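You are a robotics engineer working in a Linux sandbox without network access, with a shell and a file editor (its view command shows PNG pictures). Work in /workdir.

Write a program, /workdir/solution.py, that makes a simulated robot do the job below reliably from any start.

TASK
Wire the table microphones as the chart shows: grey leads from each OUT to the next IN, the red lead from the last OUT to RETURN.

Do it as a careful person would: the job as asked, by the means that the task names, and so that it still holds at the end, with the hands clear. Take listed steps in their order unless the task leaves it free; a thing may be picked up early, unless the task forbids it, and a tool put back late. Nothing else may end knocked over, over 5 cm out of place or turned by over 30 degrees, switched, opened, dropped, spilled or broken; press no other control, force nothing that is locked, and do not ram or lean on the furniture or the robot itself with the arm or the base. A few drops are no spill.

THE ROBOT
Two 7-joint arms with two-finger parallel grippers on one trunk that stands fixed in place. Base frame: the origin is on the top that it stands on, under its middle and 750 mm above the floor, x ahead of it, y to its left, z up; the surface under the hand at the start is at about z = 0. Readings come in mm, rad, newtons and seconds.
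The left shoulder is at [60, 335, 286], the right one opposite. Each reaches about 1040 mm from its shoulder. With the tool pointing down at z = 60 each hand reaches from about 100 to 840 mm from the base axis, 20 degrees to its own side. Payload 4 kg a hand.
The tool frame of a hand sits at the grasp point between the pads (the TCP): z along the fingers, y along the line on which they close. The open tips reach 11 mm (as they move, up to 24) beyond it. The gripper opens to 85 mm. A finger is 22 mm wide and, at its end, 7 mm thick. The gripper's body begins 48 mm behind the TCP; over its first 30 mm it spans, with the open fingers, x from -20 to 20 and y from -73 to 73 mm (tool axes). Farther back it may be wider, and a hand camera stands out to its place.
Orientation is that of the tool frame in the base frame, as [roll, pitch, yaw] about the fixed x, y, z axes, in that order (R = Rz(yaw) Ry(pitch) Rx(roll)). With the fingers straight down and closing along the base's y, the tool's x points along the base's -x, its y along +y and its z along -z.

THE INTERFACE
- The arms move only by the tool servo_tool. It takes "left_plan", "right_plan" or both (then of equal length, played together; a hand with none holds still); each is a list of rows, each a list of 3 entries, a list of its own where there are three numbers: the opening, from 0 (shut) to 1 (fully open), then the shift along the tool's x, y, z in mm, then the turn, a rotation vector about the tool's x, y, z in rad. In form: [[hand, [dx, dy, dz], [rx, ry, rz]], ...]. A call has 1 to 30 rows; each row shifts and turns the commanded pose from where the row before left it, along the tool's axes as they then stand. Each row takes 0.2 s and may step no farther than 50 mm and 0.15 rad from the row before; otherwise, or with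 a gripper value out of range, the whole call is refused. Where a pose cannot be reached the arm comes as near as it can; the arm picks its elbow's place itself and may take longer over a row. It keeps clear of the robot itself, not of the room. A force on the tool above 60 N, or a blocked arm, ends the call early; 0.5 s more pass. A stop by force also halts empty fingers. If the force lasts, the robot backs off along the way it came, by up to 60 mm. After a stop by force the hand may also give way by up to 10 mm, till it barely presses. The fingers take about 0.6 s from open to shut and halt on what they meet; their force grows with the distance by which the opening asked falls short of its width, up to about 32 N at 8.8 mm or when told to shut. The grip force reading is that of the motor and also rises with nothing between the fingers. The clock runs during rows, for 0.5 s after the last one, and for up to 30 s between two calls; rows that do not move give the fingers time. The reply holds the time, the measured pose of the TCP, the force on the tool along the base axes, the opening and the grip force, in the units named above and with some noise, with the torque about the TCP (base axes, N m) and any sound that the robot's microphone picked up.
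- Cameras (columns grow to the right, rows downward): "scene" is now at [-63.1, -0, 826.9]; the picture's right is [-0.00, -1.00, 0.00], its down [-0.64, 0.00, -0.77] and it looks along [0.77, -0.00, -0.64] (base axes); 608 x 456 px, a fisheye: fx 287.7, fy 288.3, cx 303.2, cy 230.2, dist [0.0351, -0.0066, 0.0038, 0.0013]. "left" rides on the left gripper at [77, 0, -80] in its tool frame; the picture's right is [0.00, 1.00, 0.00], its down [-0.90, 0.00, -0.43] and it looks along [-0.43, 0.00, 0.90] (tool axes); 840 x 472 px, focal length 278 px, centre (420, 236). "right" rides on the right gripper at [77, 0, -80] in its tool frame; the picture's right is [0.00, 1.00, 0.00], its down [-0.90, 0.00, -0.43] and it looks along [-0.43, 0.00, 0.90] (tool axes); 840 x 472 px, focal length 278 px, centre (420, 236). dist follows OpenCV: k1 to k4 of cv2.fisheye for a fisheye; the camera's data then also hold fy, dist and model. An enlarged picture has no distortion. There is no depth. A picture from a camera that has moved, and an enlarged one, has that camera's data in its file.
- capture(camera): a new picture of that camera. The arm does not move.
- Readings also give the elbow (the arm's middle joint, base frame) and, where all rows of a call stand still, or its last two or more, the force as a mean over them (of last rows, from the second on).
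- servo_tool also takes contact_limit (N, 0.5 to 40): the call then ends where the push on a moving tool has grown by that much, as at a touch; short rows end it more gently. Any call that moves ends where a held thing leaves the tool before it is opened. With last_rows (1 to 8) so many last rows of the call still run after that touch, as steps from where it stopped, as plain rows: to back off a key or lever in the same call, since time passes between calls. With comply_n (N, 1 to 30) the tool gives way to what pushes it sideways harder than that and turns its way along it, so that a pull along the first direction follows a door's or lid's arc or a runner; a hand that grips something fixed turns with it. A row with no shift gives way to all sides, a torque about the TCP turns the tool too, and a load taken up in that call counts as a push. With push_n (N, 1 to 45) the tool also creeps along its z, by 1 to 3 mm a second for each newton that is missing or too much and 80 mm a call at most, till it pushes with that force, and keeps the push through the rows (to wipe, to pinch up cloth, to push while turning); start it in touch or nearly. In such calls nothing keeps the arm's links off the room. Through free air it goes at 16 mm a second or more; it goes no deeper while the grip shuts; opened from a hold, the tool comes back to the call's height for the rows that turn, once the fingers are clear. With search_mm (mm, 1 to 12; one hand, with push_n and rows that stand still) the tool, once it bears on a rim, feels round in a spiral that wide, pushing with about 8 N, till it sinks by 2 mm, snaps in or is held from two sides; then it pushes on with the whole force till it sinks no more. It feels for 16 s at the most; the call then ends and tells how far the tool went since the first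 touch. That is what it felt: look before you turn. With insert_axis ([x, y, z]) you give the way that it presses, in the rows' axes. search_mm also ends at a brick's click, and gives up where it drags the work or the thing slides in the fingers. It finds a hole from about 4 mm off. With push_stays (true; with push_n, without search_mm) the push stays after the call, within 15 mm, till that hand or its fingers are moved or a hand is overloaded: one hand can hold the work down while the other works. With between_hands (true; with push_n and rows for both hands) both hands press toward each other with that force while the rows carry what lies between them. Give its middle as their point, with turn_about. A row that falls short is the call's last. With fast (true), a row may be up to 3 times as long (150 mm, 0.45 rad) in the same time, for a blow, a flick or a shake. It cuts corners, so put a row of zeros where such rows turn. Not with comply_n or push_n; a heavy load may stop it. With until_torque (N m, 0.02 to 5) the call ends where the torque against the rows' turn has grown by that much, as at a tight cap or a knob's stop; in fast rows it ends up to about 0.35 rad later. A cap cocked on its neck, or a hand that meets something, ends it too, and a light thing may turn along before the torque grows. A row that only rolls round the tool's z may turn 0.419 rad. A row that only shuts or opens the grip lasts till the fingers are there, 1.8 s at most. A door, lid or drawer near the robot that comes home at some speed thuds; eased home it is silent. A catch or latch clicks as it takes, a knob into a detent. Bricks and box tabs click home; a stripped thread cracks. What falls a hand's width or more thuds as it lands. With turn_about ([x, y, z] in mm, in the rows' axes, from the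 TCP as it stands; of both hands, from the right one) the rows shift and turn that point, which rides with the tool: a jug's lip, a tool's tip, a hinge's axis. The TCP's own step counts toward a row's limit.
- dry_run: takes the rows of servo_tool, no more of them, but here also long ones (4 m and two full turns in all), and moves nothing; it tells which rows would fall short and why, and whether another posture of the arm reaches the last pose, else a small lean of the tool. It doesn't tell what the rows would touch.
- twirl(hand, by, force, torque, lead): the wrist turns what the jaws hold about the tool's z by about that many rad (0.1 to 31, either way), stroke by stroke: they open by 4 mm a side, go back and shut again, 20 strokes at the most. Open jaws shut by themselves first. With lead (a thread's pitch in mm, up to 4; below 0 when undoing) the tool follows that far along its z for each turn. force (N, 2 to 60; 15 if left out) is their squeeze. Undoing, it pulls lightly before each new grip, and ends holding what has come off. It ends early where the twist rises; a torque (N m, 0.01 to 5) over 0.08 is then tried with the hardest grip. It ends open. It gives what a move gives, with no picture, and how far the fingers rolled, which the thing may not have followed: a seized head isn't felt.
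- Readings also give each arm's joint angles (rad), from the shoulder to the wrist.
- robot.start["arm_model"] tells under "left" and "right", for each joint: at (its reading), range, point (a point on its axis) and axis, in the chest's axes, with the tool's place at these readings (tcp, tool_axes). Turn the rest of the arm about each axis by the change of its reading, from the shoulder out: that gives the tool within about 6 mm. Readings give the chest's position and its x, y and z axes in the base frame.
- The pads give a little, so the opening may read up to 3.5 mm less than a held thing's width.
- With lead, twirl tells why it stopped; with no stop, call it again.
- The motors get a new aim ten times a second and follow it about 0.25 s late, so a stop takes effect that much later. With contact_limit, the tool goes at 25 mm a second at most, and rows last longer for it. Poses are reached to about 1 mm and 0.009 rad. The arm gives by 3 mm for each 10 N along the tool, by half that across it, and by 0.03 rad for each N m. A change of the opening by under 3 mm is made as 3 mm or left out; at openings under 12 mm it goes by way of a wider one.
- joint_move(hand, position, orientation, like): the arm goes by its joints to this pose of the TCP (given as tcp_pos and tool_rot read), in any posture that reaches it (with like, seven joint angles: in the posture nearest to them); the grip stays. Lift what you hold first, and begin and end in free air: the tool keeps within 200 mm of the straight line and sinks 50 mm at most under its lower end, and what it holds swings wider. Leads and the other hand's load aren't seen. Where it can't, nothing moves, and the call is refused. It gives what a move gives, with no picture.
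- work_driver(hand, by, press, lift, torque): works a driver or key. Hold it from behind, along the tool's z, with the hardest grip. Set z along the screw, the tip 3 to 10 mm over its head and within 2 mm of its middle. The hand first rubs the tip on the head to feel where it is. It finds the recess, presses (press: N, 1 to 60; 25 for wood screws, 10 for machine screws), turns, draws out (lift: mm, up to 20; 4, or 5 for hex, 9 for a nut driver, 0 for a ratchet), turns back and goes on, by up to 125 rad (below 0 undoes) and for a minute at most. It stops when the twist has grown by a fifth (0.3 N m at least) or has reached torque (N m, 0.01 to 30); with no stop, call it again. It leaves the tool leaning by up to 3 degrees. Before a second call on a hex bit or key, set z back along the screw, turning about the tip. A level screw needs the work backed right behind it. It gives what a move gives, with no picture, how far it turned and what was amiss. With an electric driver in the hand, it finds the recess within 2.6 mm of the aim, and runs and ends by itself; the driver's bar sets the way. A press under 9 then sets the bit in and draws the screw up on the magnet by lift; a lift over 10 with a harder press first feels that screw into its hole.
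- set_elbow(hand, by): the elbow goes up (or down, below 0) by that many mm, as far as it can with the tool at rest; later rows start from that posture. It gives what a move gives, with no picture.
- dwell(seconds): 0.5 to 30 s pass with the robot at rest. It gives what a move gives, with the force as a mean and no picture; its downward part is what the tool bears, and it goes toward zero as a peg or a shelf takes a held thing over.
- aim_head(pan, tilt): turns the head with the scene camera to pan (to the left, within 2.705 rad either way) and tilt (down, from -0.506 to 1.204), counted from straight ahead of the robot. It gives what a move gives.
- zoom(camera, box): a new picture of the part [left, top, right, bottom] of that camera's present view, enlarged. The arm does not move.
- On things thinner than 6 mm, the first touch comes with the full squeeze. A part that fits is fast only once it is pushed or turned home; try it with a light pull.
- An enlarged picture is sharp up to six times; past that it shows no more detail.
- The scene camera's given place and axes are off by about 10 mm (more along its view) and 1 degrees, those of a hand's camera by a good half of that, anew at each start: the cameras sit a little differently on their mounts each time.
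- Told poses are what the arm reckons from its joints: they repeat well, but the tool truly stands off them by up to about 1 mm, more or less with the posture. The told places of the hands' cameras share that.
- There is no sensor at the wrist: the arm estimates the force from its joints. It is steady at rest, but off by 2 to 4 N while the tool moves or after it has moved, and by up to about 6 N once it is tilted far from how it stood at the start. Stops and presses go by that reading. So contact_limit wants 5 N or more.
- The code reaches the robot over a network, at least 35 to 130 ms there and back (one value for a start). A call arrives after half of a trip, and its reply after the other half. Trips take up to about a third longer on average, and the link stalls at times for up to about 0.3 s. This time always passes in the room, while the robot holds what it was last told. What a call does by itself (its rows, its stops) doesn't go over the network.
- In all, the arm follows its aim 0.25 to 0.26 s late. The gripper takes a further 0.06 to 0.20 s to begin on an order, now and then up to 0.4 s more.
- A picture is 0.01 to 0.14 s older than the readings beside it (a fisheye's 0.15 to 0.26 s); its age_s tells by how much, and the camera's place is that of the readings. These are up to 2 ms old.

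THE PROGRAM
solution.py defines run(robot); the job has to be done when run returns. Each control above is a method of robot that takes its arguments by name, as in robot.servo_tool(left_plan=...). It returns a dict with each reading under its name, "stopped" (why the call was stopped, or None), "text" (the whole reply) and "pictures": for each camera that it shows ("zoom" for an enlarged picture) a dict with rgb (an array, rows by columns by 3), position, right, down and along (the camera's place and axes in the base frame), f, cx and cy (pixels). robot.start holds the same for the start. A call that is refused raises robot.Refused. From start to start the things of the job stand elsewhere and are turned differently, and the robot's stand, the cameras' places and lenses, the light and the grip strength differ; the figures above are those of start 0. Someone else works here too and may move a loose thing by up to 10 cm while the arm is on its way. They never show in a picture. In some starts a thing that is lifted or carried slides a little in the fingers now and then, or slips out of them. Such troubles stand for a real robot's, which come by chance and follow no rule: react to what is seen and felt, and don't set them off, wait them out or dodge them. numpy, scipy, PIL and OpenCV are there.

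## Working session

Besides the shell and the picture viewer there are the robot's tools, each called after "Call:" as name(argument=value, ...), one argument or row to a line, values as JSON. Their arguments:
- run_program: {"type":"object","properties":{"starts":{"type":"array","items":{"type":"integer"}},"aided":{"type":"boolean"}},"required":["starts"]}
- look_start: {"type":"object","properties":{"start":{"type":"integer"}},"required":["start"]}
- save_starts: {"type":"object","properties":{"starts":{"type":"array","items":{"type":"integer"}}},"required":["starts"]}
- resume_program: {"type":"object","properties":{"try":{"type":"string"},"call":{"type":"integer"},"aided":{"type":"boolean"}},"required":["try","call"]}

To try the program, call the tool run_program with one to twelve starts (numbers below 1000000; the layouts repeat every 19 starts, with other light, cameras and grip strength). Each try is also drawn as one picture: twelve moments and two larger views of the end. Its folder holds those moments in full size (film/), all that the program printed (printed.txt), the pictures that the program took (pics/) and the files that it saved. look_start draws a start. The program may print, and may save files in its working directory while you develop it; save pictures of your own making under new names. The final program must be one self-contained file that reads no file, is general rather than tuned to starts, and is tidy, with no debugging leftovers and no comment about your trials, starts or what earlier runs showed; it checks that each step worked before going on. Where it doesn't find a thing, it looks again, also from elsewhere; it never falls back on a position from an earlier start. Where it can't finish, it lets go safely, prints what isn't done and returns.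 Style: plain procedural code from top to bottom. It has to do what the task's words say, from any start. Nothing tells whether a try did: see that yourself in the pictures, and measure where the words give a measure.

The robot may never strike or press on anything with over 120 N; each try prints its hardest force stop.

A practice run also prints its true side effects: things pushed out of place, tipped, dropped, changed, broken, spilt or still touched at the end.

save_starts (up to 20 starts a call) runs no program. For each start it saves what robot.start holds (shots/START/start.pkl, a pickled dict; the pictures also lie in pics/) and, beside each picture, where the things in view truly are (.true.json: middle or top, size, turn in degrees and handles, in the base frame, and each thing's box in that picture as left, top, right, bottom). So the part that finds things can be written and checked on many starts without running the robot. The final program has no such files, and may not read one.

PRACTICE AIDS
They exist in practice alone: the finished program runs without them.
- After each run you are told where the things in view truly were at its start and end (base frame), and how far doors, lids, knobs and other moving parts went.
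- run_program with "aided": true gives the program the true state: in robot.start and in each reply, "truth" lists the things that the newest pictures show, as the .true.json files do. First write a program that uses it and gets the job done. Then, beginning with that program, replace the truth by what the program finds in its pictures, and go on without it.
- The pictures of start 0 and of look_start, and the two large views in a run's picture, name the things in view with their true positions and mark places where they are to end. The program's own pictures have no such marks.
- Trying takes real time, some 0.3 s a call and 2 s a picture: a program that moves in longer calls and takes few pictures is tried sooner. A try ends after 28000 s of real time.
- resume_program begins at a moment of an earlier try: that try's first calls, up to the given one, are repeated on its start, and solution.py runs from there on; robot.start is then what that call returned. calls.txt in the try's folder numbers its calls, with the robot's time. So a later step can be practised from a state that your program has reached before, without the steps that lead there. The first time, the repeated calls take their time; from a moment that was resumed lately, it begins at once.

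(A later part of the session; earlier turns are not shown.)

View /tmp/v.png

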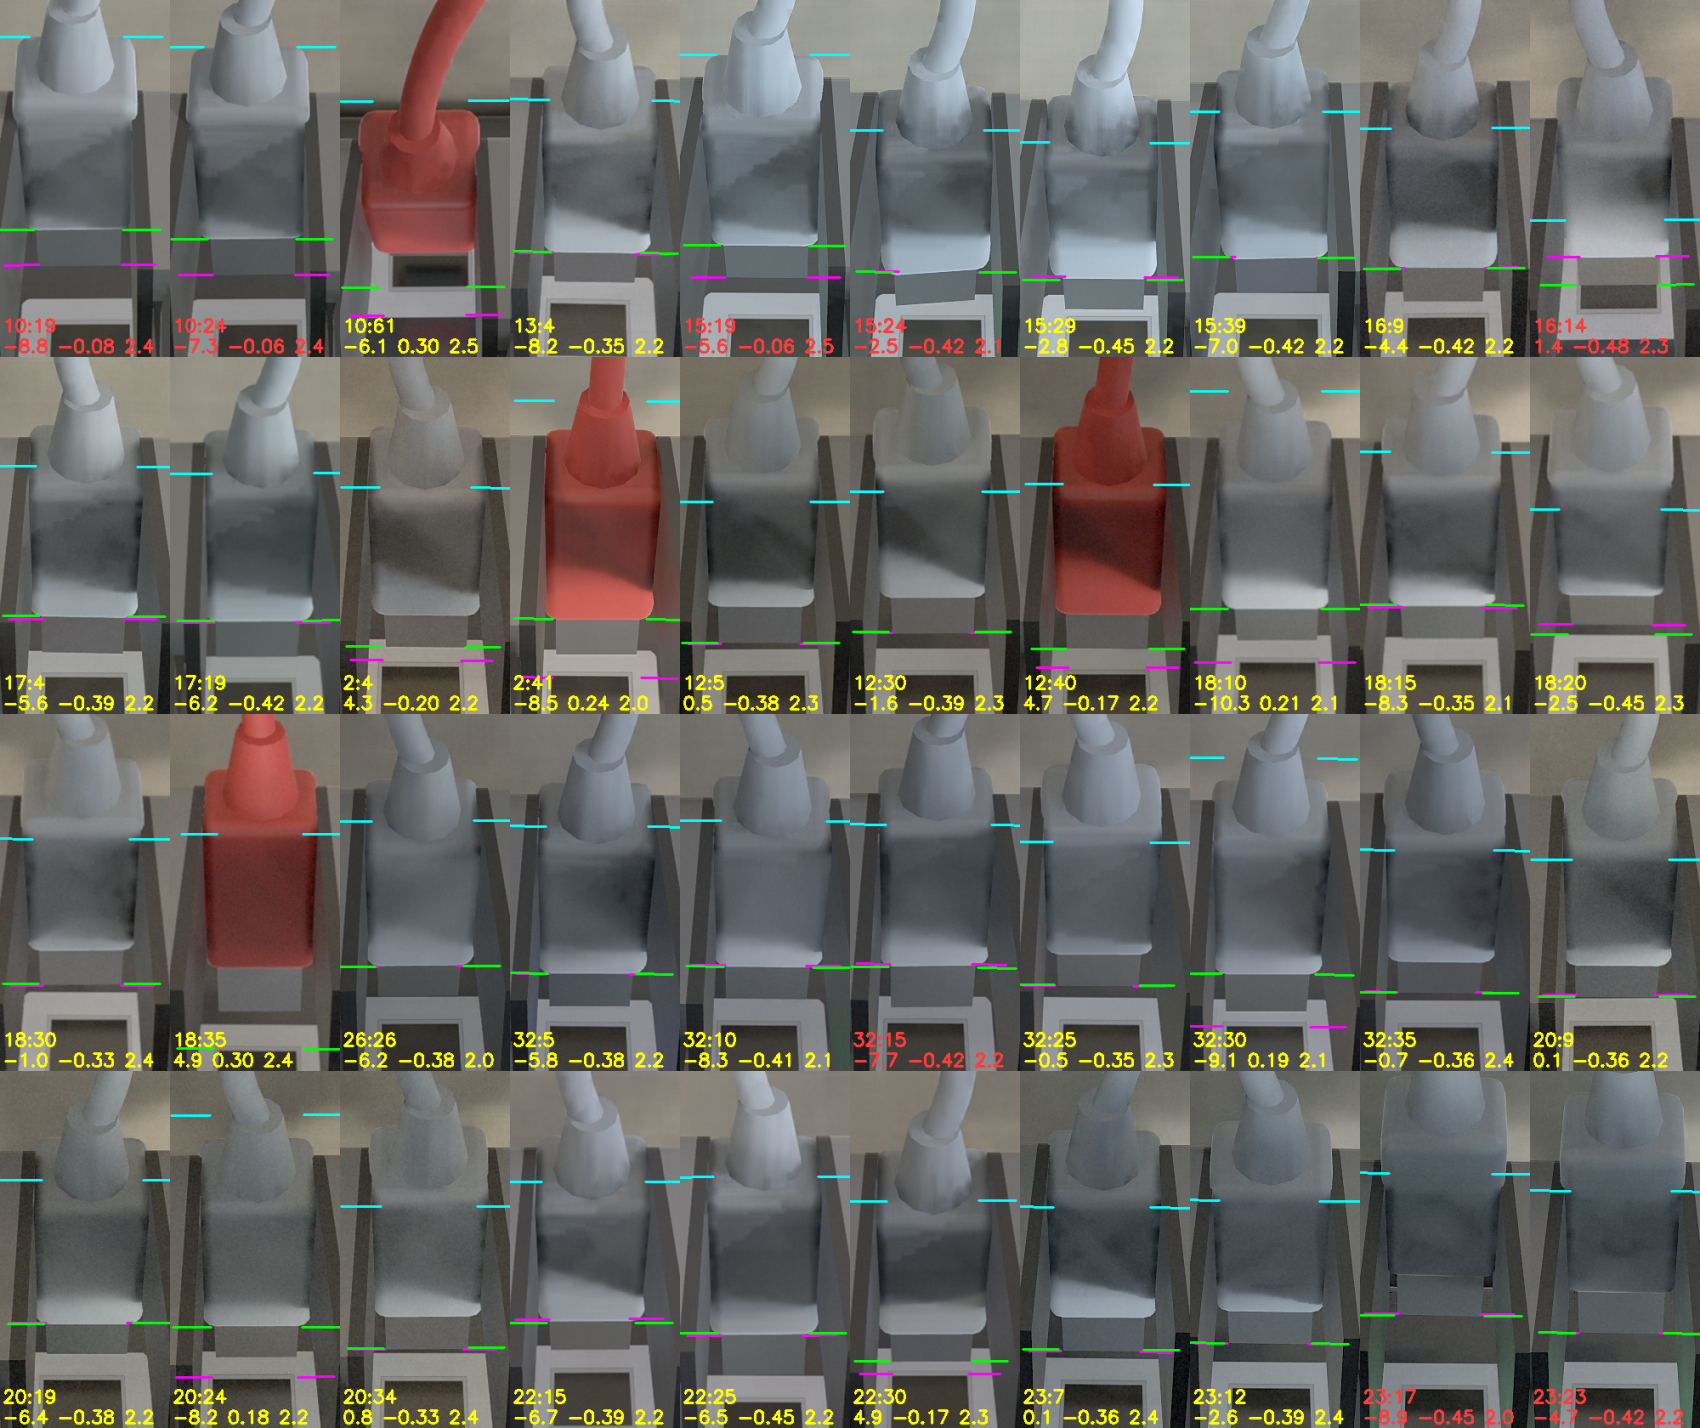

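```bash
cd /workdir; ls; wc -l src/*.py; cat src/10_head.py
```

```text
__pycache__
build.sh
dev
dump.py
pics
runs
shots
solution.py
src
start0
  246 src/10_head.py
  125 src/20_row.py
  138 src/25_leads.py
  255 src/30_move.py
  530 src/40_job.py
 1294 total
"""Wire CONTROL, MIC 1, MIC 2 and MIC 3 into one ring.

For each socket one hand picks up the plug and pushes it in till it snaps,
while the other hand holds the box down. Lengths are in mm, angles in rad.
"""
import itertools

import cv2
import numpy as np
from scipy.spatial.transform import Rotation

UP = np.array([0.0, 0.0, 1.0])
HANDS = ('left', 'right')
SIDE = {'left': 1.0, 'right': -1.0}
UPPER_ARM, FOREARM, WRIST = 421.0, 314.0, 310.0
SIDESTEPS = (-200, -110, -45, 0, 45, 110, 200)
HOVER = 60.0
FRONT_GAP = 30.0
HOLD_FORCE = 36
VIEWPOINTS = ((0, 0), (0, 90), (120, 0), (0, -90), (0, 260), (0, -260))

# A box's own axes start on the table under the middle of its front: inward, left, up.
BOXES = ('CONTROL', 'MIC 1', 'MIC 2', 'MIC 3')
BOX_WIDTH = {'CONTROL': 160.0, 'MIC 1': 130.0, 'MIC 2': 130.0, 'MIC 3': 130.0}
BOX_DEPTH = {'CONTROL': 130.0, 'MIC 1': 116.0, 'MIC 2': 116.0, 'MIC 3': 116.0}
SOCKET_SIDE = {'CONTROL': 40.0, 'MIC 1': 33.0, 'MIC 2': 33.0, 'MIC 3': 33.0}
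BOX_TOP = 66.0
LABEL_DEPTH = 44.0
SOCKET_HEIGHT = 30.0
SOCKET_FRAME = (11.6, 9.6)
SOCKET_HOLE = (6.5, 4.5)
GOOSENECK = np.array([[77, -24, 66, 9], [77, -24, 145, 6], [86, -24, 168, 6],
                      [130, -24, 218, 10], [150, -24, 235, 18]], float)
KNOB = np.array([[90, -40, 68, 17]], float)

# The sockets as the chart joins them; each lead joins two that follow each other.
SOCKETS = (('CONTROL', 'OUT'), ('MIC 1', 'IN'), ('MIC 1', 'OUT'), ('MIC 2', 'IN'),
           ('MIC 2', 'OUT'), ('MIC 3', 'IN'), ('MIC 3', 'OUT'), ('CONTROL', 'RETURN'))

# A plug's own axes start in the middle of its body: toward the tip, left, up.
BODY = np.array([13.0, 7.5, 6.5])
TIP_END = 25.0
BOOT_END = -24.0
LYING_HEIGHT = 5.5
OWN_COLOUR = {'grey': 0.5, 'red': 0.3}
GREY_CABLE = 270.0
CABLE_STEP = 3.0

# The hand camera's nominal place and axes, and the finger tips, in the tool frame.
CAMERA_AT = np.array([77.0, 0.0, -80.0])
CAMERA_AXES = np.array([[0.0, 1.0, 0.0], [-0.9026, 0.0, -0.4305], [-0.4305, 0.0, 0.9026]])
OPEN_TIP = 10.5
SHUT_TIP = 23.3

# The hand as rounded blocks in the tool frame: middle, half sizes, rounding.
HAND_SHAPE = np.array([[0, 0, 2, 11, 20, 21, 0], [0, 0, -32, 16, 42, 18, 0], [0, 0, -72, 10, 58, 17, 10],
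                       [0, 0, -230, 0, 0, 105, 44], [-44, 0, -101, 13, 15, 19, 0], [60, 0, -99, 37, 14, 16, 0],
                       [57, 0, -152, 13, 35, 6, 10]], float)


class Miss(Exception):
    """A step did not work; the hands clear away and the program looks again."""


# ---------------------------------------------------------------- the chart

def colour_of(socket):
    return 'red' if SOCKETS.index(socket) >= 6 else 'grey'


def partner_of(socket):
    return SOCKETS[SOCKETS.index(socket) ^ 1]


def socket_side(socket):
    return SOCKET_SIDE[socket[0]] * (-1 if socket[1] == 'OUT' else 1)


# ---------------------------------------------------------------- geometry

def direction(angle):
    return np.array([np.cos(angle), np.sin(angle), 0.0])


def bearing(vector):
    return np.arctan2(vector[1], vector[0])


def wrap(angle):
    return (angle + np.pi) % (2 * np.pi) - np.pi


def turned(rotation_vector):
    return Rotation.from_rotvec(rotation_vector).as_matrix()


def to_world(pose, points):
    """Points given in the own axes of a thing that stands at pose (x, y, heading)."""
    return np.asarray(points, float) @ turned(UP * pose[2]).T + [pose[0], pose[1], 0.0]


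def beyond(pose, ahead, left=0.0):
    return np.r_[to_world(pose, [ahead, left, 0.0])[:2], pose[2]]


def to_own(pose, points):
    return (np.asarray(points, float) - [pose[0], pose[1], 0.0]) @ turned(UP * pose[2])


def corners(xs, ys, zs):
    return np.array(list(itertools.product(xs, ys, zs)), float)


def tool_axes(stance):
    """A stance is a hand's (x, y, z, heading, lean, roll).

    The fingers point down, with the camera behind them; lean tips them toward the heading, roll to its left.
    """
    return Rotation.from_euler('ZXY', [stance[3], stance[5], -stance[4]]).as_matrix() * [-1.0, 1.0, -1.0]


def stance_with(tool_point, place, heading, lean=0.0, roll=0.0):
    """The stance that brings a point of the tool frame to a place."""
    stance = np.r_[place, heading, lean, roll]
    stance[:3] -= tool_axes(stance) @ tool_point
    return stance


def shifted(stance, shift):
    return stance + np.r_[shift, 0.0, 0.0, 0.0]


def project(view, points):
    seen = (np.asarray(points, float) - view['at']) @ view['axes'].T
    return view['f'] * seen[..., :2] / np.maximum(seen[..., 2:], 1.0) + view['centre']


def on_level(view, pixels, height):
    """Where the rays through these pixels meet a level plane."""
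    flat = (np.asarray(pixels, float) - view['centre']) / view['f']
    rays = np.concatenate([flat, np.ones_like(flat[..., :1])], -1) @ view['axes']
    return view['at'] + rays * (height - view['at'][2]) / np.minimum(rays[..., 2:], -1e-3)


def sample(image, pixels, outside=0.0):
    pixels = np.asarray(pixels, np.float32)
    flat = pixels.reshape(-1, 2)
    padded = np.concatenate([flat, np.zeros((-len(flat) % 512, 2), np.float32)])
    values = cv2.remap(image, padded.reshape(-1, 512, 2), None, cv2.INTER_LINEAR,
                       borderMode=cv2.BORDER_CONSTANT, borderValue=(outside,) * 3)
    return values.reshape((-1,) + image.shape[2:])[:len(flat)].reshape(pixels.shape[:-1] + image.shape[2:])


def blur(image, sigma):
    return cv2.GaussianBlur(image.astype(np.float32), (0, 0), sigma)


def ramp(value, low, high):
    return np.clip((value - low) / (high - low), 0.0, 1.0)


# ---------------------------------------------------------------- fitting outlines to pictures

def edge(start, end, brighter, count):
    """Points on a straight edge, each with the edge's run and the way to its brighter side."""
    points = np.linspace(start, end, count)
    run = (points[-1] - points[0]) / np.linalg.norm(points[-1] - points[0])
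    return np.stack([points, points + 0.1 * run, points + 0.1 * np.asarray(brighter, float)], 1)


def edge_normals(pixels):
    run, side = pixels[..., 1, :] - pixels[..., 0, :], pixels[..., 2, :] - pixels[..., 0, :]
    normals = np.stack([-run[..., 1], run[..., 0]], -1)
    normals /= np.linalg.norm(normals, axis=-1, keepdims=True) + 1e-12
    return normals * np.sign((normals * side).sum(-1, keepdims=True))


def edge_contrast(image, pixels, gap):
    """How much brighter the picture is on the brighter side of each edge point."""
    step = edge_normals(pixels) * gap
    return np.nan_to_num(sample(image, pixels[..., 0, :] + step, np.nan)
                         - sample(image, pixels[..., 0, :] - step, np.nan))


def fit_edges(image, edges, locate, guess, spread, reaches, least):
    """Adjust the values that locate(values, points) takes till the edges lie on the picture's.

    Returns the values and, for each edge point, whether the picture bears it out.
    """
    guess, spread = np.asarray(guess, float), np.asarray(spread, float)
    values = guess.copy()
    for reach in reaches:
        pixels = locate(values, edges)
        at, normals = pixels[:, 0], edge_normals(pixels)
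        steps = np.arange(-reach - 1.5, reach + 1.6, 0.5)
        profile = sample(image, at[:, None] + steps[:, None] * normals[:, None], np.nan)
        rise = np.nan_to_num(profile[:, 6:] - profile[:, :-6])
        steps = steps[3:-3]
        peak = np.argmax(rise * (1 - 0.5 * (steps / reach) ** 2), 1)
        strength = rise[np.arange(len(rise)), peak]
        near = np.clip(rise - 0.6 * strength[:, None], 0, None) * (np.abs(steps - steps[peak, None]) <= 3)
        offset = (near * steps).sum(1) / (near.sum(1) + 1e-9)
        slopes = np.stack([((locate(values + 1e-3 * row, edges[:, 0]) - at) * normals).sum(1) * 1e3
                           for row in np.diag(spread)], 1)
        change = np.zeros(len(values))
        for scale in np.geomspace(reach, max(0.7, reach / 8), 6):
            weight = (strength > least) / (1 + ((offset - slopes @ change) / scale) ** 2) ** 2 / 4
            change = np.linalg.solve(slopes.T * weight @ slopes + np.eye(len(values)),
                                     slopes.T * weight @ offset - (values - guess) / spread)
        values = values + change * spread
    return values, (strength > least) & (np.abs(offset - slopes @ change) < 1.8)


def finger_edges(width):
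    edges = []
    for side in (1, -1):
        inner, outer = side * width / 2, side * (width / 2 + 6.0)
        edges += [edge([-11, inner, OPEN_TIP - 35], [-11, inner, OPEN_TIP - 6], [0, -side, 0], 24),
                  edge([-6, inner, OPEN_TIP], [6, inner, OPEN_TIP], [0, -side, 0], 12),
                  edge([9.0, inner + side * 1.5, OPEN_TIP - 0.8], [9.0, outer - side, OPEN_TIP - 0.8], [1, 0, 1], 12),
                  edge([11, outer, OPEN_TIP - 10], [11, outer, OPEN_TIP - 5], [0, side, 0], 6)]
    return np.concatenate(edges)


def fit_camera_mount(picture, width):
    """The camera's true place and axes in the tool frame, from where it sees the open fingers."""
    pivot = np.array([0.0, 0.0, OPEN_TIP])

    def mount(values):
        turn = turned(values[3:])
        return pivot + turn @ (CAMERA_AT + values[:3] - pivot), CAMERA_AXES @ turn.T

    def locate(values, points):
        at, axes = mount(values)
        return project({'at': at, 'axes': axes, 'f': picture['f'],
                        'centre': np.array([picture['cx'], picture['cy']]) - 0.5}, points)

    grey = blur(picture['rgb'].mean(2), 1.0)
    light = np.clip(grey / np.percentile(grey, 70), 0.0, 0.8)
    edges = finger_edges(width)
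    shifts = corners(*[np.arange(-20, 21, 1.5)] * 3)
    pixels = np.stack([locate(np.zeros(6), edges[::3] - shift) for shift in shifts])
    best = shifts[np.argmax(np.minimum(edge_contrast(light, pixels, 6.0), 0.35).sum(1))]
    values, good = fit_edges(light, edges, locate, np.r_[best, 0, 0, 0], [8, 8, 8, 0.006, 0.006, 0.006],
                             (10, 6, 3, 3), 0.08)
    return mount(values) if min(part.mean() for part in np.split(good, 2)) > 0.55 else None
```

```bash
cd /workdir; cat src/40_job.py
```

```text
# ---------------------------------------------------------------- looking round

def seat_of(rig, socket, gap=0.0):
    """The pose of a plug that is home in this socket, or that many mm short of it."""
    return beyond(rig['boxes'][socket[0]], -BODY[0] - gap, socket_side(socket))


def row_of(rig):
    """The pose of the whole row of boxes: the middle of their fronts, heading into them."""
    places = np.array([rig['boxes'][name][:2] for name in BOXES])
    return np.r_[places.mean(0), bearing(places[2:].sum(0) - places[:2].sum(0)) + np.pi / 2]


def along_row(rig, place):
    """How far a place lies to the left of the row's middle."""
    return to_own(row_of(rig), [place[0], place[1], 0.0])[1]


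def hands_for(rig, place):
    """The hands whose shoulders are on the leads' side of the row, the nearer one first."""
    nearest = sorted(HANDS, key=lambda hand: np.linalg.norm(shoulder_of(rig, hand)[:2] - place[:2]))
    return [hand for hand in nearest if to_own(row_of(rig), shoulder_of(rig, hand))[0] < 0] or nearest


def locate_row(rig):
    """Lift both hands out of the head's sight and find the boxes roughly."""
    for hand in HANDS:
        now, aloft = stance_of(rig, hand), parking(rig, hand)
        move(rig, hand, [shifted(now, UP * max(aloft[2] - now[2], 0.0)), aloft])
    size = np.array(rig['robot'].start['pictures']['scene']['rgb'].shape[1::-1] * 2)
    for pan, tilt in ((0.0, 1.0), (-0.4, 0.9), (0.4, 0.9), (0.0, 0.7), (0.0, 1.2)):
        order(rig, 'aim_head', pan=pan, tilt=tilt)
        picture = rig['robot'].zoom(camera='scene', box=(size * [0.17, 0.13, 0.83, 0.79]).tolist())['pictures']['zoom']
        boxes = find_row({'at': np.array(picture['position']), 'f': picture['f'], 'rgb': picture['rgb'],
                          'axes': np.array([picture['right'], picture['down'], picture['along']]),
                          'centre': np.array([picture['cx'], picture['cy']]) - 0.5})
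        if boxes:
            return boxes
    raise Miss('the microphones were not found')


def calibrate(rig, hand):
    """Learn how a hand's camera sits on its mount, over the table before the row."""
    if hand in rig['mount']:
        return
    park(rig, other(hand))
    row = row_of(rig)
    for before, aside in ((200, 0), (230, 70), (200, -70)):
        travel(rig, hand, route(rig, hand, [np.r_[to_world(row, [-before, aside, 90]), row[2], 0, 0]]), 1.0, rest=3)
        picture = rig['robot'].zoom(camera=hand, box=[220, 230, 620, 455])['pictures']['zoom']
        mount = fit_camera_mount(picture, float(reading(rig, hand, 'grip_width')))
        if mount:
            rig['mount'][hand] = mount
            return
    raise Miss(f'the {hand} camera did not make out its fingers')


def review_box(rig, view, name):
    """Bring a box's pose up to date, and see whether the plugs that snapped into it are still there."""
    pose, plugged = rig['boxes'][name], [each for each in rig['snapped'] if each[0] == name]
    found = find_box(view, name, pose)
    if found is not None and (not plugged or np.linalg.norm(found[:2] - pose[:2]) > 12):
        found = fit_box(view, name, found)
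        rig['boxes'][name] = pose if found is None else found
    for socket in plugged if found is not None else ():
        seated = is_seated(view, colour_of(socket), seat_of(rig, socket))
        if seated is not None:
            rig['seated'] = rig['seated'] | {socket} if seated else rig['seated'] - {socket}


def survey(rig, socket, viewpoint):
    """Look from above at the table before a socket; gives a map of it and the view."""
    row = row_of(rig)
    ends = [socket] if colour_of(socket) == 'red' else [socket, partner_of(socket)]
    aside = np.clip(np.mean([along_row(rig, seat_of(rig, end)) for end in ends]), -190, 190)
    back, shift = VIEWPOINTS[viewpoint % len(VIEWPOINTS)]
    middle = np.array([-115.0 - back, np.clip(aside + shift, -230, 230), 0.0])
    camera = to_world(row, middle + [min(back, 60) - 135, 0, 400])
    stance = stance_with(CAMERA_AT, camera, row[2], 0.15 - min(back, 60) / 400)
    *spare, hand = hands_for(rig, stance)
    for each in (*spare, hand):
        calibrate(rig, each)
    park(rig, other(hand))
    homeward = direction(row[2] + np.pi / 2) * (along_row(rig, parking(rig, hand)) - middle[1])
    for share in (0.0, 0.1, 0.25, 0.45):
        way = route(rig, hand, [shifted(stance, share * homeward)])
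        if way:
            break
        park(rig, hand)
    travel(rig, hand, way, 1.0, rest=2)
    view = look(rig, hand, to_world(row, middle), 760)
    if spare:
        park(rig, hand)
    for name in BOXES:
        if abs(along_row(rig, rig['boxes'][name]) - middle[1]) < 280 and not back:
            review_box(rig, view, name)
    return map_table(view, rig['boxes'], beyond(row, middle[0] - 200, middle[1] - 350), 420, 700), view


def loose_plugs(rig, colour, table, view):
    taken = [on_level(view, project(view, to_world(seat_of(rig, each), [-5, 0, SOCKET_HEIGHT])), LYING_HEIGHT)
             for each in rig['seated']]
    return [plug for plug in find_plugs(table, colour, np.arange(-np.pi, np.pi, np.pi / 18))
            if all(np.linalg.norm(plug[:2] - place[:2]) > 16 for place in taken)]


def choose_order(rig, viewpoint):
    """The grey leads, then the red one. Grey leads that lie off their sockets are begun from the end they must go to.

    So each is drawn to its place, and no loose plug ends up under a seated one. Crossed leads may be hooked
    and would drag each other; they are begun from the other end.
    """
    table, view = survey(rig, SOCKETS[2], viewpoint)
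    plugs = loose_plugs(rig, 'grey', table, view)
    if not plugs:
        raise Miss('no grey plug is in sight')
    offset = (np.mean([along_row(rig, plug) for plug in plugs])
              - np.mean([along_row(rig, seat_of(rig, socket)) for socket in SOCKETS[:6]]))
    runs = [cable_of(table, 'grey', plug, 100)[:, :2] for plug in plugs]
    crossed = any(np.linalg.norm(one[:, None] - two, axis=-1).min() < 3 for one, two in itertools.combinations(runs, 2))
    return (SOCKETS[5::-1] if abs(offset) > 20 and (offset > 0) != crossed else SOCKETS[:6]) + SOCKETS[6:]


def spare_link(table, plug, others):
    """How unlikely it is that a grey plug is joined to any of the others."""
    steps = follow_cable(table, 'grey', boot_of(plug), GREY_CABLE + 30)
    return min([link_cost(steps, each) for each in others] + [50.0])


def choose_plug(rig, socket, plugs, table, view):
    """The loose plug that belongs in this socket, the run of its cable, and whether the choice is beyond doubt.

    The plug is None where the run is seen but not the plug at its end. Gives None where neither is seen.
    """
    colour, partner = colour_of(socket), partner_of(socket)
    plugs, lead = list(plugs), np.inf
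    if colour == 'red':
        plugs.sort(key=lambda plug: np.linalg.norm(plug[:2] - seat_of(rig, socket)[:2]))
    elif partner not in rig['seated']:
        plugs.sort(key=lambda plug: np.sign(socket_side(socket)) * along_row(rig, plug))
    else:
        boot = boot_of(seat_of(rig, partner))
        boot[:2] = on_level(view, project(view, np.r_[boot[:2], SOCKET_HEIGHT]), LYING_HEIGHT)[:2]
        steps = follow_cable(table, colour, boot, GREY_CABLE + 30)
        plugs.sort(key=lambda plug: link_cost(steps, plug))
        costs = [link_cost(steps, plug) for plug in plugs] + [np.inf, np.inf]
        count = int(GREY_CABLE / CABLE_STEP) - 8
        if costs[0] > steps[count - 1][1][0] + 25 or costs[0] > 60:
            if steps[count - 1][1][0] > 35:
                return None
            return None, cable_run(steps, count)[::-1] + [0, 0, np.pi], False
        lead = costs[1] - costs[0]
        if lead < 15:
            lead += spare_link(table, plugs[0], plugs[2:]) - spare_link(table, plugs[1], plugs[2:])
            plugs[0] = plugs[0 if lead > 0 else 1]
    if not plugs:
        return None
    return plugs[0], cable_of(table, colour, plugs[0], 260 if colour == 'red' else 140), abs(lead) > 8


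def search(rig, socket, first):
    """Look from one viewpoint after another for a socket's lead; gives the map, the loose plugs and the choice."""
    for viewpoint in range(first, first + len(VIEWPOINTS)):
        table, view = survey(rig, socket, viewpoint)
        if socket != next_socket(rig):
            raise Miss('a plug has come out of its socket')
        loose = {colour: loose_plugs(rig, colour, table, view) for colour in ('grey', 'red')}
        choice = choose_plug(rig, socket, loose[colour_of(socket)], table, view)
        if choice:
            return table, loose, choice
    raise Miss('the lead was not found')


# ---------------------------------------------------------------- planning

def grasp_stance(plug, lean, height):
    """The stance whose finger tips hold a plug at this pose, their lowest corner at this height."""
    tips = to_world(plug, [4 * lean - 7, 0, height + 11 * abs(np.sin(lean))])
    return stance_with([0, 0, SHUT_TIP - 0.3], tips, plug[2], lean)


def socket_stance(rig, socket, gap, lean, height):
    return grasp_stance(seat_of(rig, socket, gap), lean, height + SOCKET_HEIGHT - BODY[2])


def viewing_stance(rig, socket, lean):
    """Where the camera sees both sockets of the box between the open fingers."""
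    return grasp_stance(beyond(rig['boxes'][socket[0]], -50), lean, 55.0)


def carrying(rig, socket, plug, lean, height):
    """The way of a held plug from the table to a little before its socket."""
    down, front = grasp_stance(plug, lean, height), socket_stance(rig, socket, FRONT_GAP, lean, height)
    return [down, shifted(down, UP * 48), shifted(front, UP * 24), front]


def insertion_works(rig, socket, plug, height):
    """Each hand and lean with room for the whole work on a plug, and the stances of that work."""
    balls = box_balls(rig)
    hands = hands_for(rig, beyond(rig['boxes'][socket[0]], 0, 8 * socket_side(socket)))
    for hand, lean in itertools.product(hands, (0.25, 0.1, 0.4, 0.0, 0.55, 0.7)):
        carry = carrying(rig, socket, plug, lean, height)
        work = chained(viewing_stance(rig, socket, lean),
                       [shifted(carry[0], UP * HOVER), *carry, socket_stance(rig, socket, -4.0, lean, height)])
        if in_span(rig, hand, work) and clearance(balls, between(work[1:-1], 10.0, 0.1)) > 5:
            yield hand, lean, work


def holding_stances(rig, hand, socket, work):
    """Stances in which a hand's shut fingers bear on the socket's box, clear of the other's work; the best first."""
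    name, box = socket[0], rig['boxes'][socket[0]]
    balls = np.concatenate([box_balls(rig, solid=False), hand_balls(work[0]), hand_balls(work[-1])])
    tilts = ((0.0, 0.0), (0.2, 0.0), (0.35, 0.0), (0.0, 0.25), (0.0, -0.25))
    ranked = []
    for turn in np.arange(0, 2 * np.pi, np.pi / 4):
        scored = []
        for depth, side, (lean, roll) in itertools.product(range(20, 96, 15), range(-54, 55, 18), tilts):
            tips = to_world(box, [depth, side, BOX_TOP + 11 * np.sin(lean) + 7 * abs(np.sin(roll))])
            stance = stance_with([0, 0, SHUT_TIP], tips, box[2] + turn, lean, roll)
            foot = to_own(box, tips + BOX_TOP * tool_axes(stance)[:, 2])
            if 15 < foot[0] < 100 and abs(foot[1]) < 56 and in_span(rig, hand, [stance]):
                strain = max(abs(winding_at(rig, hand, stance) - np.pi) - 2.2, 0.55 - wrist_bend(rig, hand, stance), 0)
                room = clearance(balls, [stance, shifted(stance, UP * 25)]) if strain < 0.3 else 0.0
                if room > 6:
                    scored.append((abs(side - socket_side(socket)) / 8 + 10 * (lean + abs(roll)) + 30 * strain
                                   - min(room, 12), stance))
        ranked += sorted(scored, key=lambda each: each[0])[:1]
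    return [stance for _, stance in sorted(ranked, key=lambda each: each[0])
            if clearance(hand_balls(stance), between(work, 15.0, 0.1)) > 5]


def plan_insertion(rig, socket, plug, height):
    """How one hand gets this plug home while the other holds the box, or None."""
    for hand, lean, work in insertion_works(rig, socket, plug, height):
        way = route(rig, hand, work)
        for hold in holding_stances(rig, other(hand), socket, work) if way else ():
            hold_way = route(rig, other(hand), [shifted(hold, UP * 25), hold], way)
            if hold_way and reachable(rig, (hand, way), (other(hand), [*hold_way, shifted(hold_way[-1], -UP * 25)]),
                                      (hand, chained(way[-1], work[1:]))):
                return {'hand': hand, 'lean': lean, 'height': height, 'way': way, 'hold': hold, 'hold way': hold_way}
    return None


def plan_shift(rig, start, goal, height, lift, turns):
    """How a hand takes a plug or a cable at one pose and lays it down at another, or None."""
    balls = box_balls(rig)
    for lean, turn, hand in itertools.product((0.1, -0.15, 0.4, -0.4, 0.65), turns, hands_for(rig, start)):
        first, last = [grasp_stance(pose + [0, 0, turn], lean, height) for pose in (start, goal)]
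        work = chained(shifted(first, UP * HOVER), [first, shifted(first, UP * lift), shifted(last, UP * lift),
                                                    last, shifted(last, UP * HOVER)])
        if in_span(rig, hand, work) and clearance(balls, between(work, 10.0, 0.1)) > 5:
            way = route(rig, hand, work)
            if way:
                return {'hand': hand, 'lean': lean, 'height': height, 'way': way, 'work': work}
    return None


def has_slack(rig, socket, place, behind):
    """Whether the point of this socket's cable that is so far behind its plug can be brought to a place."""
    partner = partner_of(socket)
    return (colour_of(socket) == 'red' or partner not in rig['seated']
            or np.linalg.norm((place - boot_of(seat_of(rig, partner)))[:2]) < GREY_CABLE - behind - 40)


def plan_fetching(rig, socket, table, plug, height):
    """How a hand lays the plug at a place from which, give or take a little, it can be taken and pushed in, or None."""
    seat, inner = seat_of(rig, socket), -np.sign(socket_side(socket))
    places = [beyond(seat, -gap, inner * aside) for gap in (55, 40, 85, 120) for aside in (22, 0, -25)]
    places += [beyond(seat, -gap, inner * aside) for aside in (80, 140) for gap in (110, 160)]
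    for place in sorted(places, key=lambda place: beside(table, 'taken', place, 0, 22) > 0.05):
        plan = has_slack(rig, socket, boot_of(place), 0) and plan_shift(rig, plug, place, height, 48.0, (0.0,))
        if plan and plan_insertion(rig, socket, beyond(place, -15), 1.8):
            return plan
    return None


def lies_before(rig, socket, plug):
    """Whether a loose plug would end up under the plug in this socket."""
    ahead, aside, _ = to_own(seat_of(rig, socket), plug * [1, 1, 0])
    return -60 < ahead < 13 and abs(aside) < 22


def plan_clearing(rig, socket, table, plug):
    """How a hand lays a plug that lies before the socket on a bare place near by, or None."""
    for back, aside in itertools.product((20, 55), (-50, 50)):
        place = np.r_[beyond(np.r_[plug[:2], seat_of(rig, socket)[2]], -back, aside)[:2], plug[2]]
        if (beside(table, 'taken', place, 0, 22) < 0.05
                and not any(lies_before(rig, each, place) for each in rig['seated'] | {socket})):
            plan = plan_shift(rig, plug, place, 1.8, 48.0, (0.0,))
            if plan:
                return plan
    return None


def plan_pull(rig, socket, table, run, lengths):
    """How a hand takes the cable as near its plug as it can and draws it back along itself, or None."""
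    for index, length in itertools.product(range(7, len(run) - 4, 6), lengths):
        spot = np.r_[run[index, :2], bearing(run[index - 3] - run[index + 3])]
        goal = beyond(spot, -length)
        if beside(table, 'taken', spot, 5, 15) > 0.05 or beside(table, 'bulky', spot, 15, 24) > 0.03:
            continue
        plan = has_slack(rig, socket, goal, index * CABLE_STEP) and plan_shift(rig, spot, goal, 0.3, 5.0, (0.0, np.pi))
        if plan:
            return plan
    return None


# ---------------------------------------------------------------- handling

def hold_down(rig, hand, stance):
    move(rig, hand, [shifted(stance, UP * 6), shifted(stance, -UP * 8)], step=3.5, contact_limit=6)
    if abs(stance_of(rig, hand)[2] - stance[2]) > 4:
        raise Miss('the holding hand did not meet the top of the box')
    order(rig, 'servo_tool', **{hand + '_plan': [[0.0, [0, 0, 0], [0, 0, 0]]] * 5}, push_n=HOLD_FORCE, push_stays=True)


def measure_box(rig, hand, name):
    view = look(rig, hand, to_world(rig['boxes'][name], [0, 0, SOCKET_HEIGHT]), 170)
    pose = fit_box(view, name, rig['boxes'][name])
    if pose is None:
        raise Miss(f'the sockets of {name} are not where they were')
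    rig['boxes'][name] = pose


def shut_on(rig, hand, stance):
    """Go down to a stance at the table and shut the fingers; gives the width of what they hold."""
    move(rig, hand, [shifted(stance, UP * 18)], step=25.0)
    move(rig, hand, [stance], step=5.0, rest=1, contact_limit=8)
    short = stance_of(rig, hand)[2] - stance[2]
    if short > 3.0:
        raise Miss('the fingers met something on the way down')
    settle(rig, hand, shifted(stance, UP * short))
    set_fingers(rig, hand, 0.0)
    return reading(rig, hand, 'grip_width')


def pick_plug(rig, colour, plug, plan):
    """Look at the plug from close by and shut the fingers on it; gives its pose and the height of the tips."""
    hand, lean, height = plan['hand'], plan['lean'], plan['height']
    hover = shifted(grasp_stance(plug, lean, height), UP * HOVER)
    travel(rig, hand, chained(stance_of(rig, hand), [hover]), 0.3, rest=3)
    view = look(rig, hand, to_world(plug, [-15, 0, LYING_HEIGHT]), 260)
    table = map_table(view, rig['boxes'], beyond(plug, -90, -60), 150, 120)
    near = [each for each in find_plugs(table, colour, np.arange(-0.4, 0.41, 0.04))
            if np.linalg.norm(each[:2] - plug[:2]) < 15 and abs(wrap(each[2] - plug[2])) < 0.5]
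    if not near:
        raise Miss('the plug is not where it was')
    down = grasp_stance(near[0], lean, height)
    rig['snagged'] = True
    if is_covered(table, colour, near[0]):
        raise Miss('another lead lies over the plug')
    if not 14.0 < shut_on(rig, hand, down) < 16.5:
        raise Miss('the fingers did not shut on the flanks of the plug')
    rig['snagged'] = False
    return near[0], height + stance_of(rig, hand)[2] - down[2]


def carry(rig, hand, stances):
    if not move(rig, hand, stances, step=15.0, rest=2) or reading(rig, hand, 'grip_width') < 14:
        raise Miss('the plug slipped out of the fingers')


def push_home(rig, hand, socket, lean, height):
    """Push the held plug into the socket; tells whether it snapped in."""
    near, past = [socket_stance(rig, socket, gap, lean, height) for gap in (TIP_END - BODY[0] + 5, -26.0)]
    move(rig, hand, [near], step=4.0, rest=1)
    settle(rig, hand, near)
    for limit in (20, 30):
        here = stance_of(rig, hand)
        left = (past - here)[:3] @ direction(near[3])
        move(rig, hand, [shifted(here, left * direction(near[3]))], step=1.6, contact_limit=limit)
        if 'snap' in str(rig['reply'].get('heard')):
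            return True
    return False


def plug_in(rig, socket, plug, plan):
    hand, lean = plan['hand'], plan['lean']
    travel(rig, hand, plan['way'], 1.0, rest=3)
    measure_box(rig, hand, socket[0])
    travel(rig, other(hand), plan['hold way'], 0.0)
    hold_down(rig, other(hand), plan['hold'])
    measure_box(rig, hand, socket[0])
    plug, height = pick_plug(rig, colour_of(socket), plug, plan)
    rig['lay down'] = hand, [socket_stance(rig, socket, FRONT_GAP + 5, lean, height), grasp_stance(plug, lean, height)]
    carry(rig, hand, carrying(rig, socket, plug, lean, height)[1:])
    if not push_home(rig, hand, socket, lean, height):
        raise Miss('the plug did not snap in')
    rig['lay down'] = None
    rig['snapped'].add(socket)
    rig['seated'].add(socket)


def shift_plug(rig, colour, plug, plan):
    hand = plan['hand']
    travel(rig, hand, plan['way'], 0.3)
    pick_plug(rig, colour, plug, plan)
    carry(rig, hand, [shifted(stance_of(rig, hand), UP * 48), plan['work'][3], shifted(plan['work'][4], UP * 12)])
    move(rig, hand, [plan['work'][4]], step=5.0, contact_limit=6)


def pull_cable(rig, plan):
    hand, work = plan['hand'], plan['work']
    travel(rig, hand, plan['way'], 0.25)
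    if not 1.0 < shut_on(rig, hand, work[1]) < 11.0:
        raise Miss('the fingers did not get the cable')
    move(rig, hand, work[2:4], step=10.0, contact_limit=5)


def make_room(rig, socket):
    """Ease a box round a little where one of its sockets lies too close to the robot's post for a hand."""
    name, box = socket[0], rig['boxes'][socket[0]]
    hand, inner = hands_for(rig, box)[0], -np.sign(socket_side(socket))
    stroke = (28.0, 14.0, 0.0)[rig['eased'][name]]
    work = [stance_with([-11, 0, SHUT_TIP], to_world(box, [depth, inner * side, height]), box[2], 0.2)
            for depth, side, height in ((-10, 50, 90), (-10, 50, 46), (0, 50, 46), (stroke, 50 + stroke / 3, 46),
                                        (stroke - 12, 50 + stroke / 3, 46), (stroke - 12, 50 + stroke / 3, 90))]
    way = route(rig, hand, work) if stroke else None
    travel(rig, hand, way, 0.0)
    rig['eased'][name] += 1
    if not move(rig, hand, work[1:2], step=8.0, contact_limit=8) or not move(rig, hand, work[2:4], step=3.0,
                                                                             contact_limit=25):
        raise Miss(f'{name} did not give way')
    move(rig, hand, work[4:], step=15.0)
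    rig['boxes'][name] = beyond(box, 0.67 * stroke, 0.35 * inner * stroke) - [0, 0, inner * stroke / 165]
    travel(rig, hand, chained(stance_of(rig, hand), [viewing_stance(rig, socket, 0.2)]), 1.0, rest=3)
    measure_box(rig, hand, name)


def clear_away(rig):
    """Lay down a plug that is still held, and lift both hands off the work."""
    if rig['lay down']:
        hand, (out, down) = rig['lay down']
        rig['lay down'] = None
        if reading(rig, hand, 'grip_width') > 10:
            move(rig, hand, [out], step=6.0)
            move(rig, hand, [shifted(out, UP * 24), shifted(down, UP * 48), shifted(down, UP * 12)], step=15.0)
            move(rig, hand, [down], step=5.0, contact_limit=6)
    for hand in HANDS:
        now = stance_of(rig, hand)
        if now[2] < 70:
            set_fingers(rig, hand, 0.32)
            move(rig, hand, [shifted(now, UP * 55 - 10 * direction(now[3]))], step=15.0)
    for hand in HANDS:
        now = stance_of(rig, hand)
        if clearance(box_balls(rig), [now]) < 6:
            move(rig, hand, [shifted(now, UP * 32)], step=12.0)


# ---------------------------------------------------------------- the job

def next_socket(rig):
    return next((socket for socket in rig['order'] if socket not in rig['seated']), None)


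def serve(rig, socket, go, viewpoint):
    """One go at a socket: plug in the lead that belongs there, or take a step toward that."""
    colour = colour_of(socket)
    table, loose, (plug, run, certain) = search(rig, socket, viewpoint)
    snagged, rig['snagged'] = rig['snagged'], False
    if plug is None or snagged or is_covered(table, colour, plug) or beside(table, 'bulky', plug, 15, 22) > 0.1:
        plan = plan_pull(rig, socket, table, run, (55, 35))
        if plan:
            return pull_cable(rig, plan)
    if plug is None:
        raise Miss('the plug is hidden and its cable out of reach')

    for its_colour, stray in [(each, stray) for each in loose for stray in loose[each] if stray is not plug]:
        plan = go < 4 and lies_before(rig, socket, stray) and plan_clearing(rig, socket, table, stray)
        if plan:
            return shift_plug(rig, its_colour, stray, plan)

    height = 4.6 if beside(table, 'taken', plug, 12, 21) > 0.04 else 1.8
    rig['doubts'] = 0 if certain else rig['doubts'] + 1
    plan = rig['doubts'] not in (1, 2) and plan_insertion(rig, socket, plug, height)
    if plan:
        return plug_in(rig, socket, plug, plan)
    front = seat_of(rig, socket, FRONT_GAP)
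    if np.linalg.norm(front[:2]) < 140 and not plan_insertion(rig, socket, front, height):
        return make_room(rig, socket)
    plan = plan_fetching(rig, socket, table, plug, height)
    if plan:
        return shift_plug(rig, colour, plug, plan)
    plan = plan_pull(rig, socket, table, run, (100, 55, 35))
    if plan:
        return pull_cable(rig, plan)
    raise Miss('the lead lies where no hand can take it')


def wire(rig):
    """Serve the sockets one by one, till a last look along the row finds every plug in."""
    goes, misses = dict.fromkeys((*SOCKETS, None), 0), 0
    while goes[next_socket(rig)] < 14:
        socket = next_socket(rig)
        goes[socket] += 1
        try:
            clear_away(rig)
            for hand in HANDS:
                unflip(rig, hand)
            if not rig['order']:
                rig['order'] = choose_order(rig, misses)
            elif socket:
                serve(rig, socket, goes[socket], misses)
            else:
                survey(rig, SOCKETS[0], 0)
                survey(rig, SOCKETS[5], 0)
                if next_socket(rig) is None:
                    return
            misses = 0
        except (Miss, rig['robot'].Refused) as miss:
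            print(*(socket or ['Looking round']), '-', miss)
            misses += 1


def run(robot):
    rig = {'robot': robot, 'reply': robot.start, 'opening': dict.fromkeys(HANDS, 1.0), 'mount': {}, 'boxes': {},
           'order': (), 'snapped': set(), 'seated': set(), 'lay down': None, 'snagged': False, 'doubts': 0,
           'eased': dict.fromkeys(BOXES, 0)}
    try:
        rig['boxes'] = locate_row(rig)
        wire(rig)
        clear_away(rig)
        for hand in HANDS:
            park(rig, hand)
    except (Miss, robot.Refused) as miss:
        print('Stopped -', miss)
    left = [' '.join(socket) for socket in SOCKETS if socket not in rig['seated']]
    print('Not plugged in: ' + ', '.join(left) if left else 'All eight plugs are in.')
```

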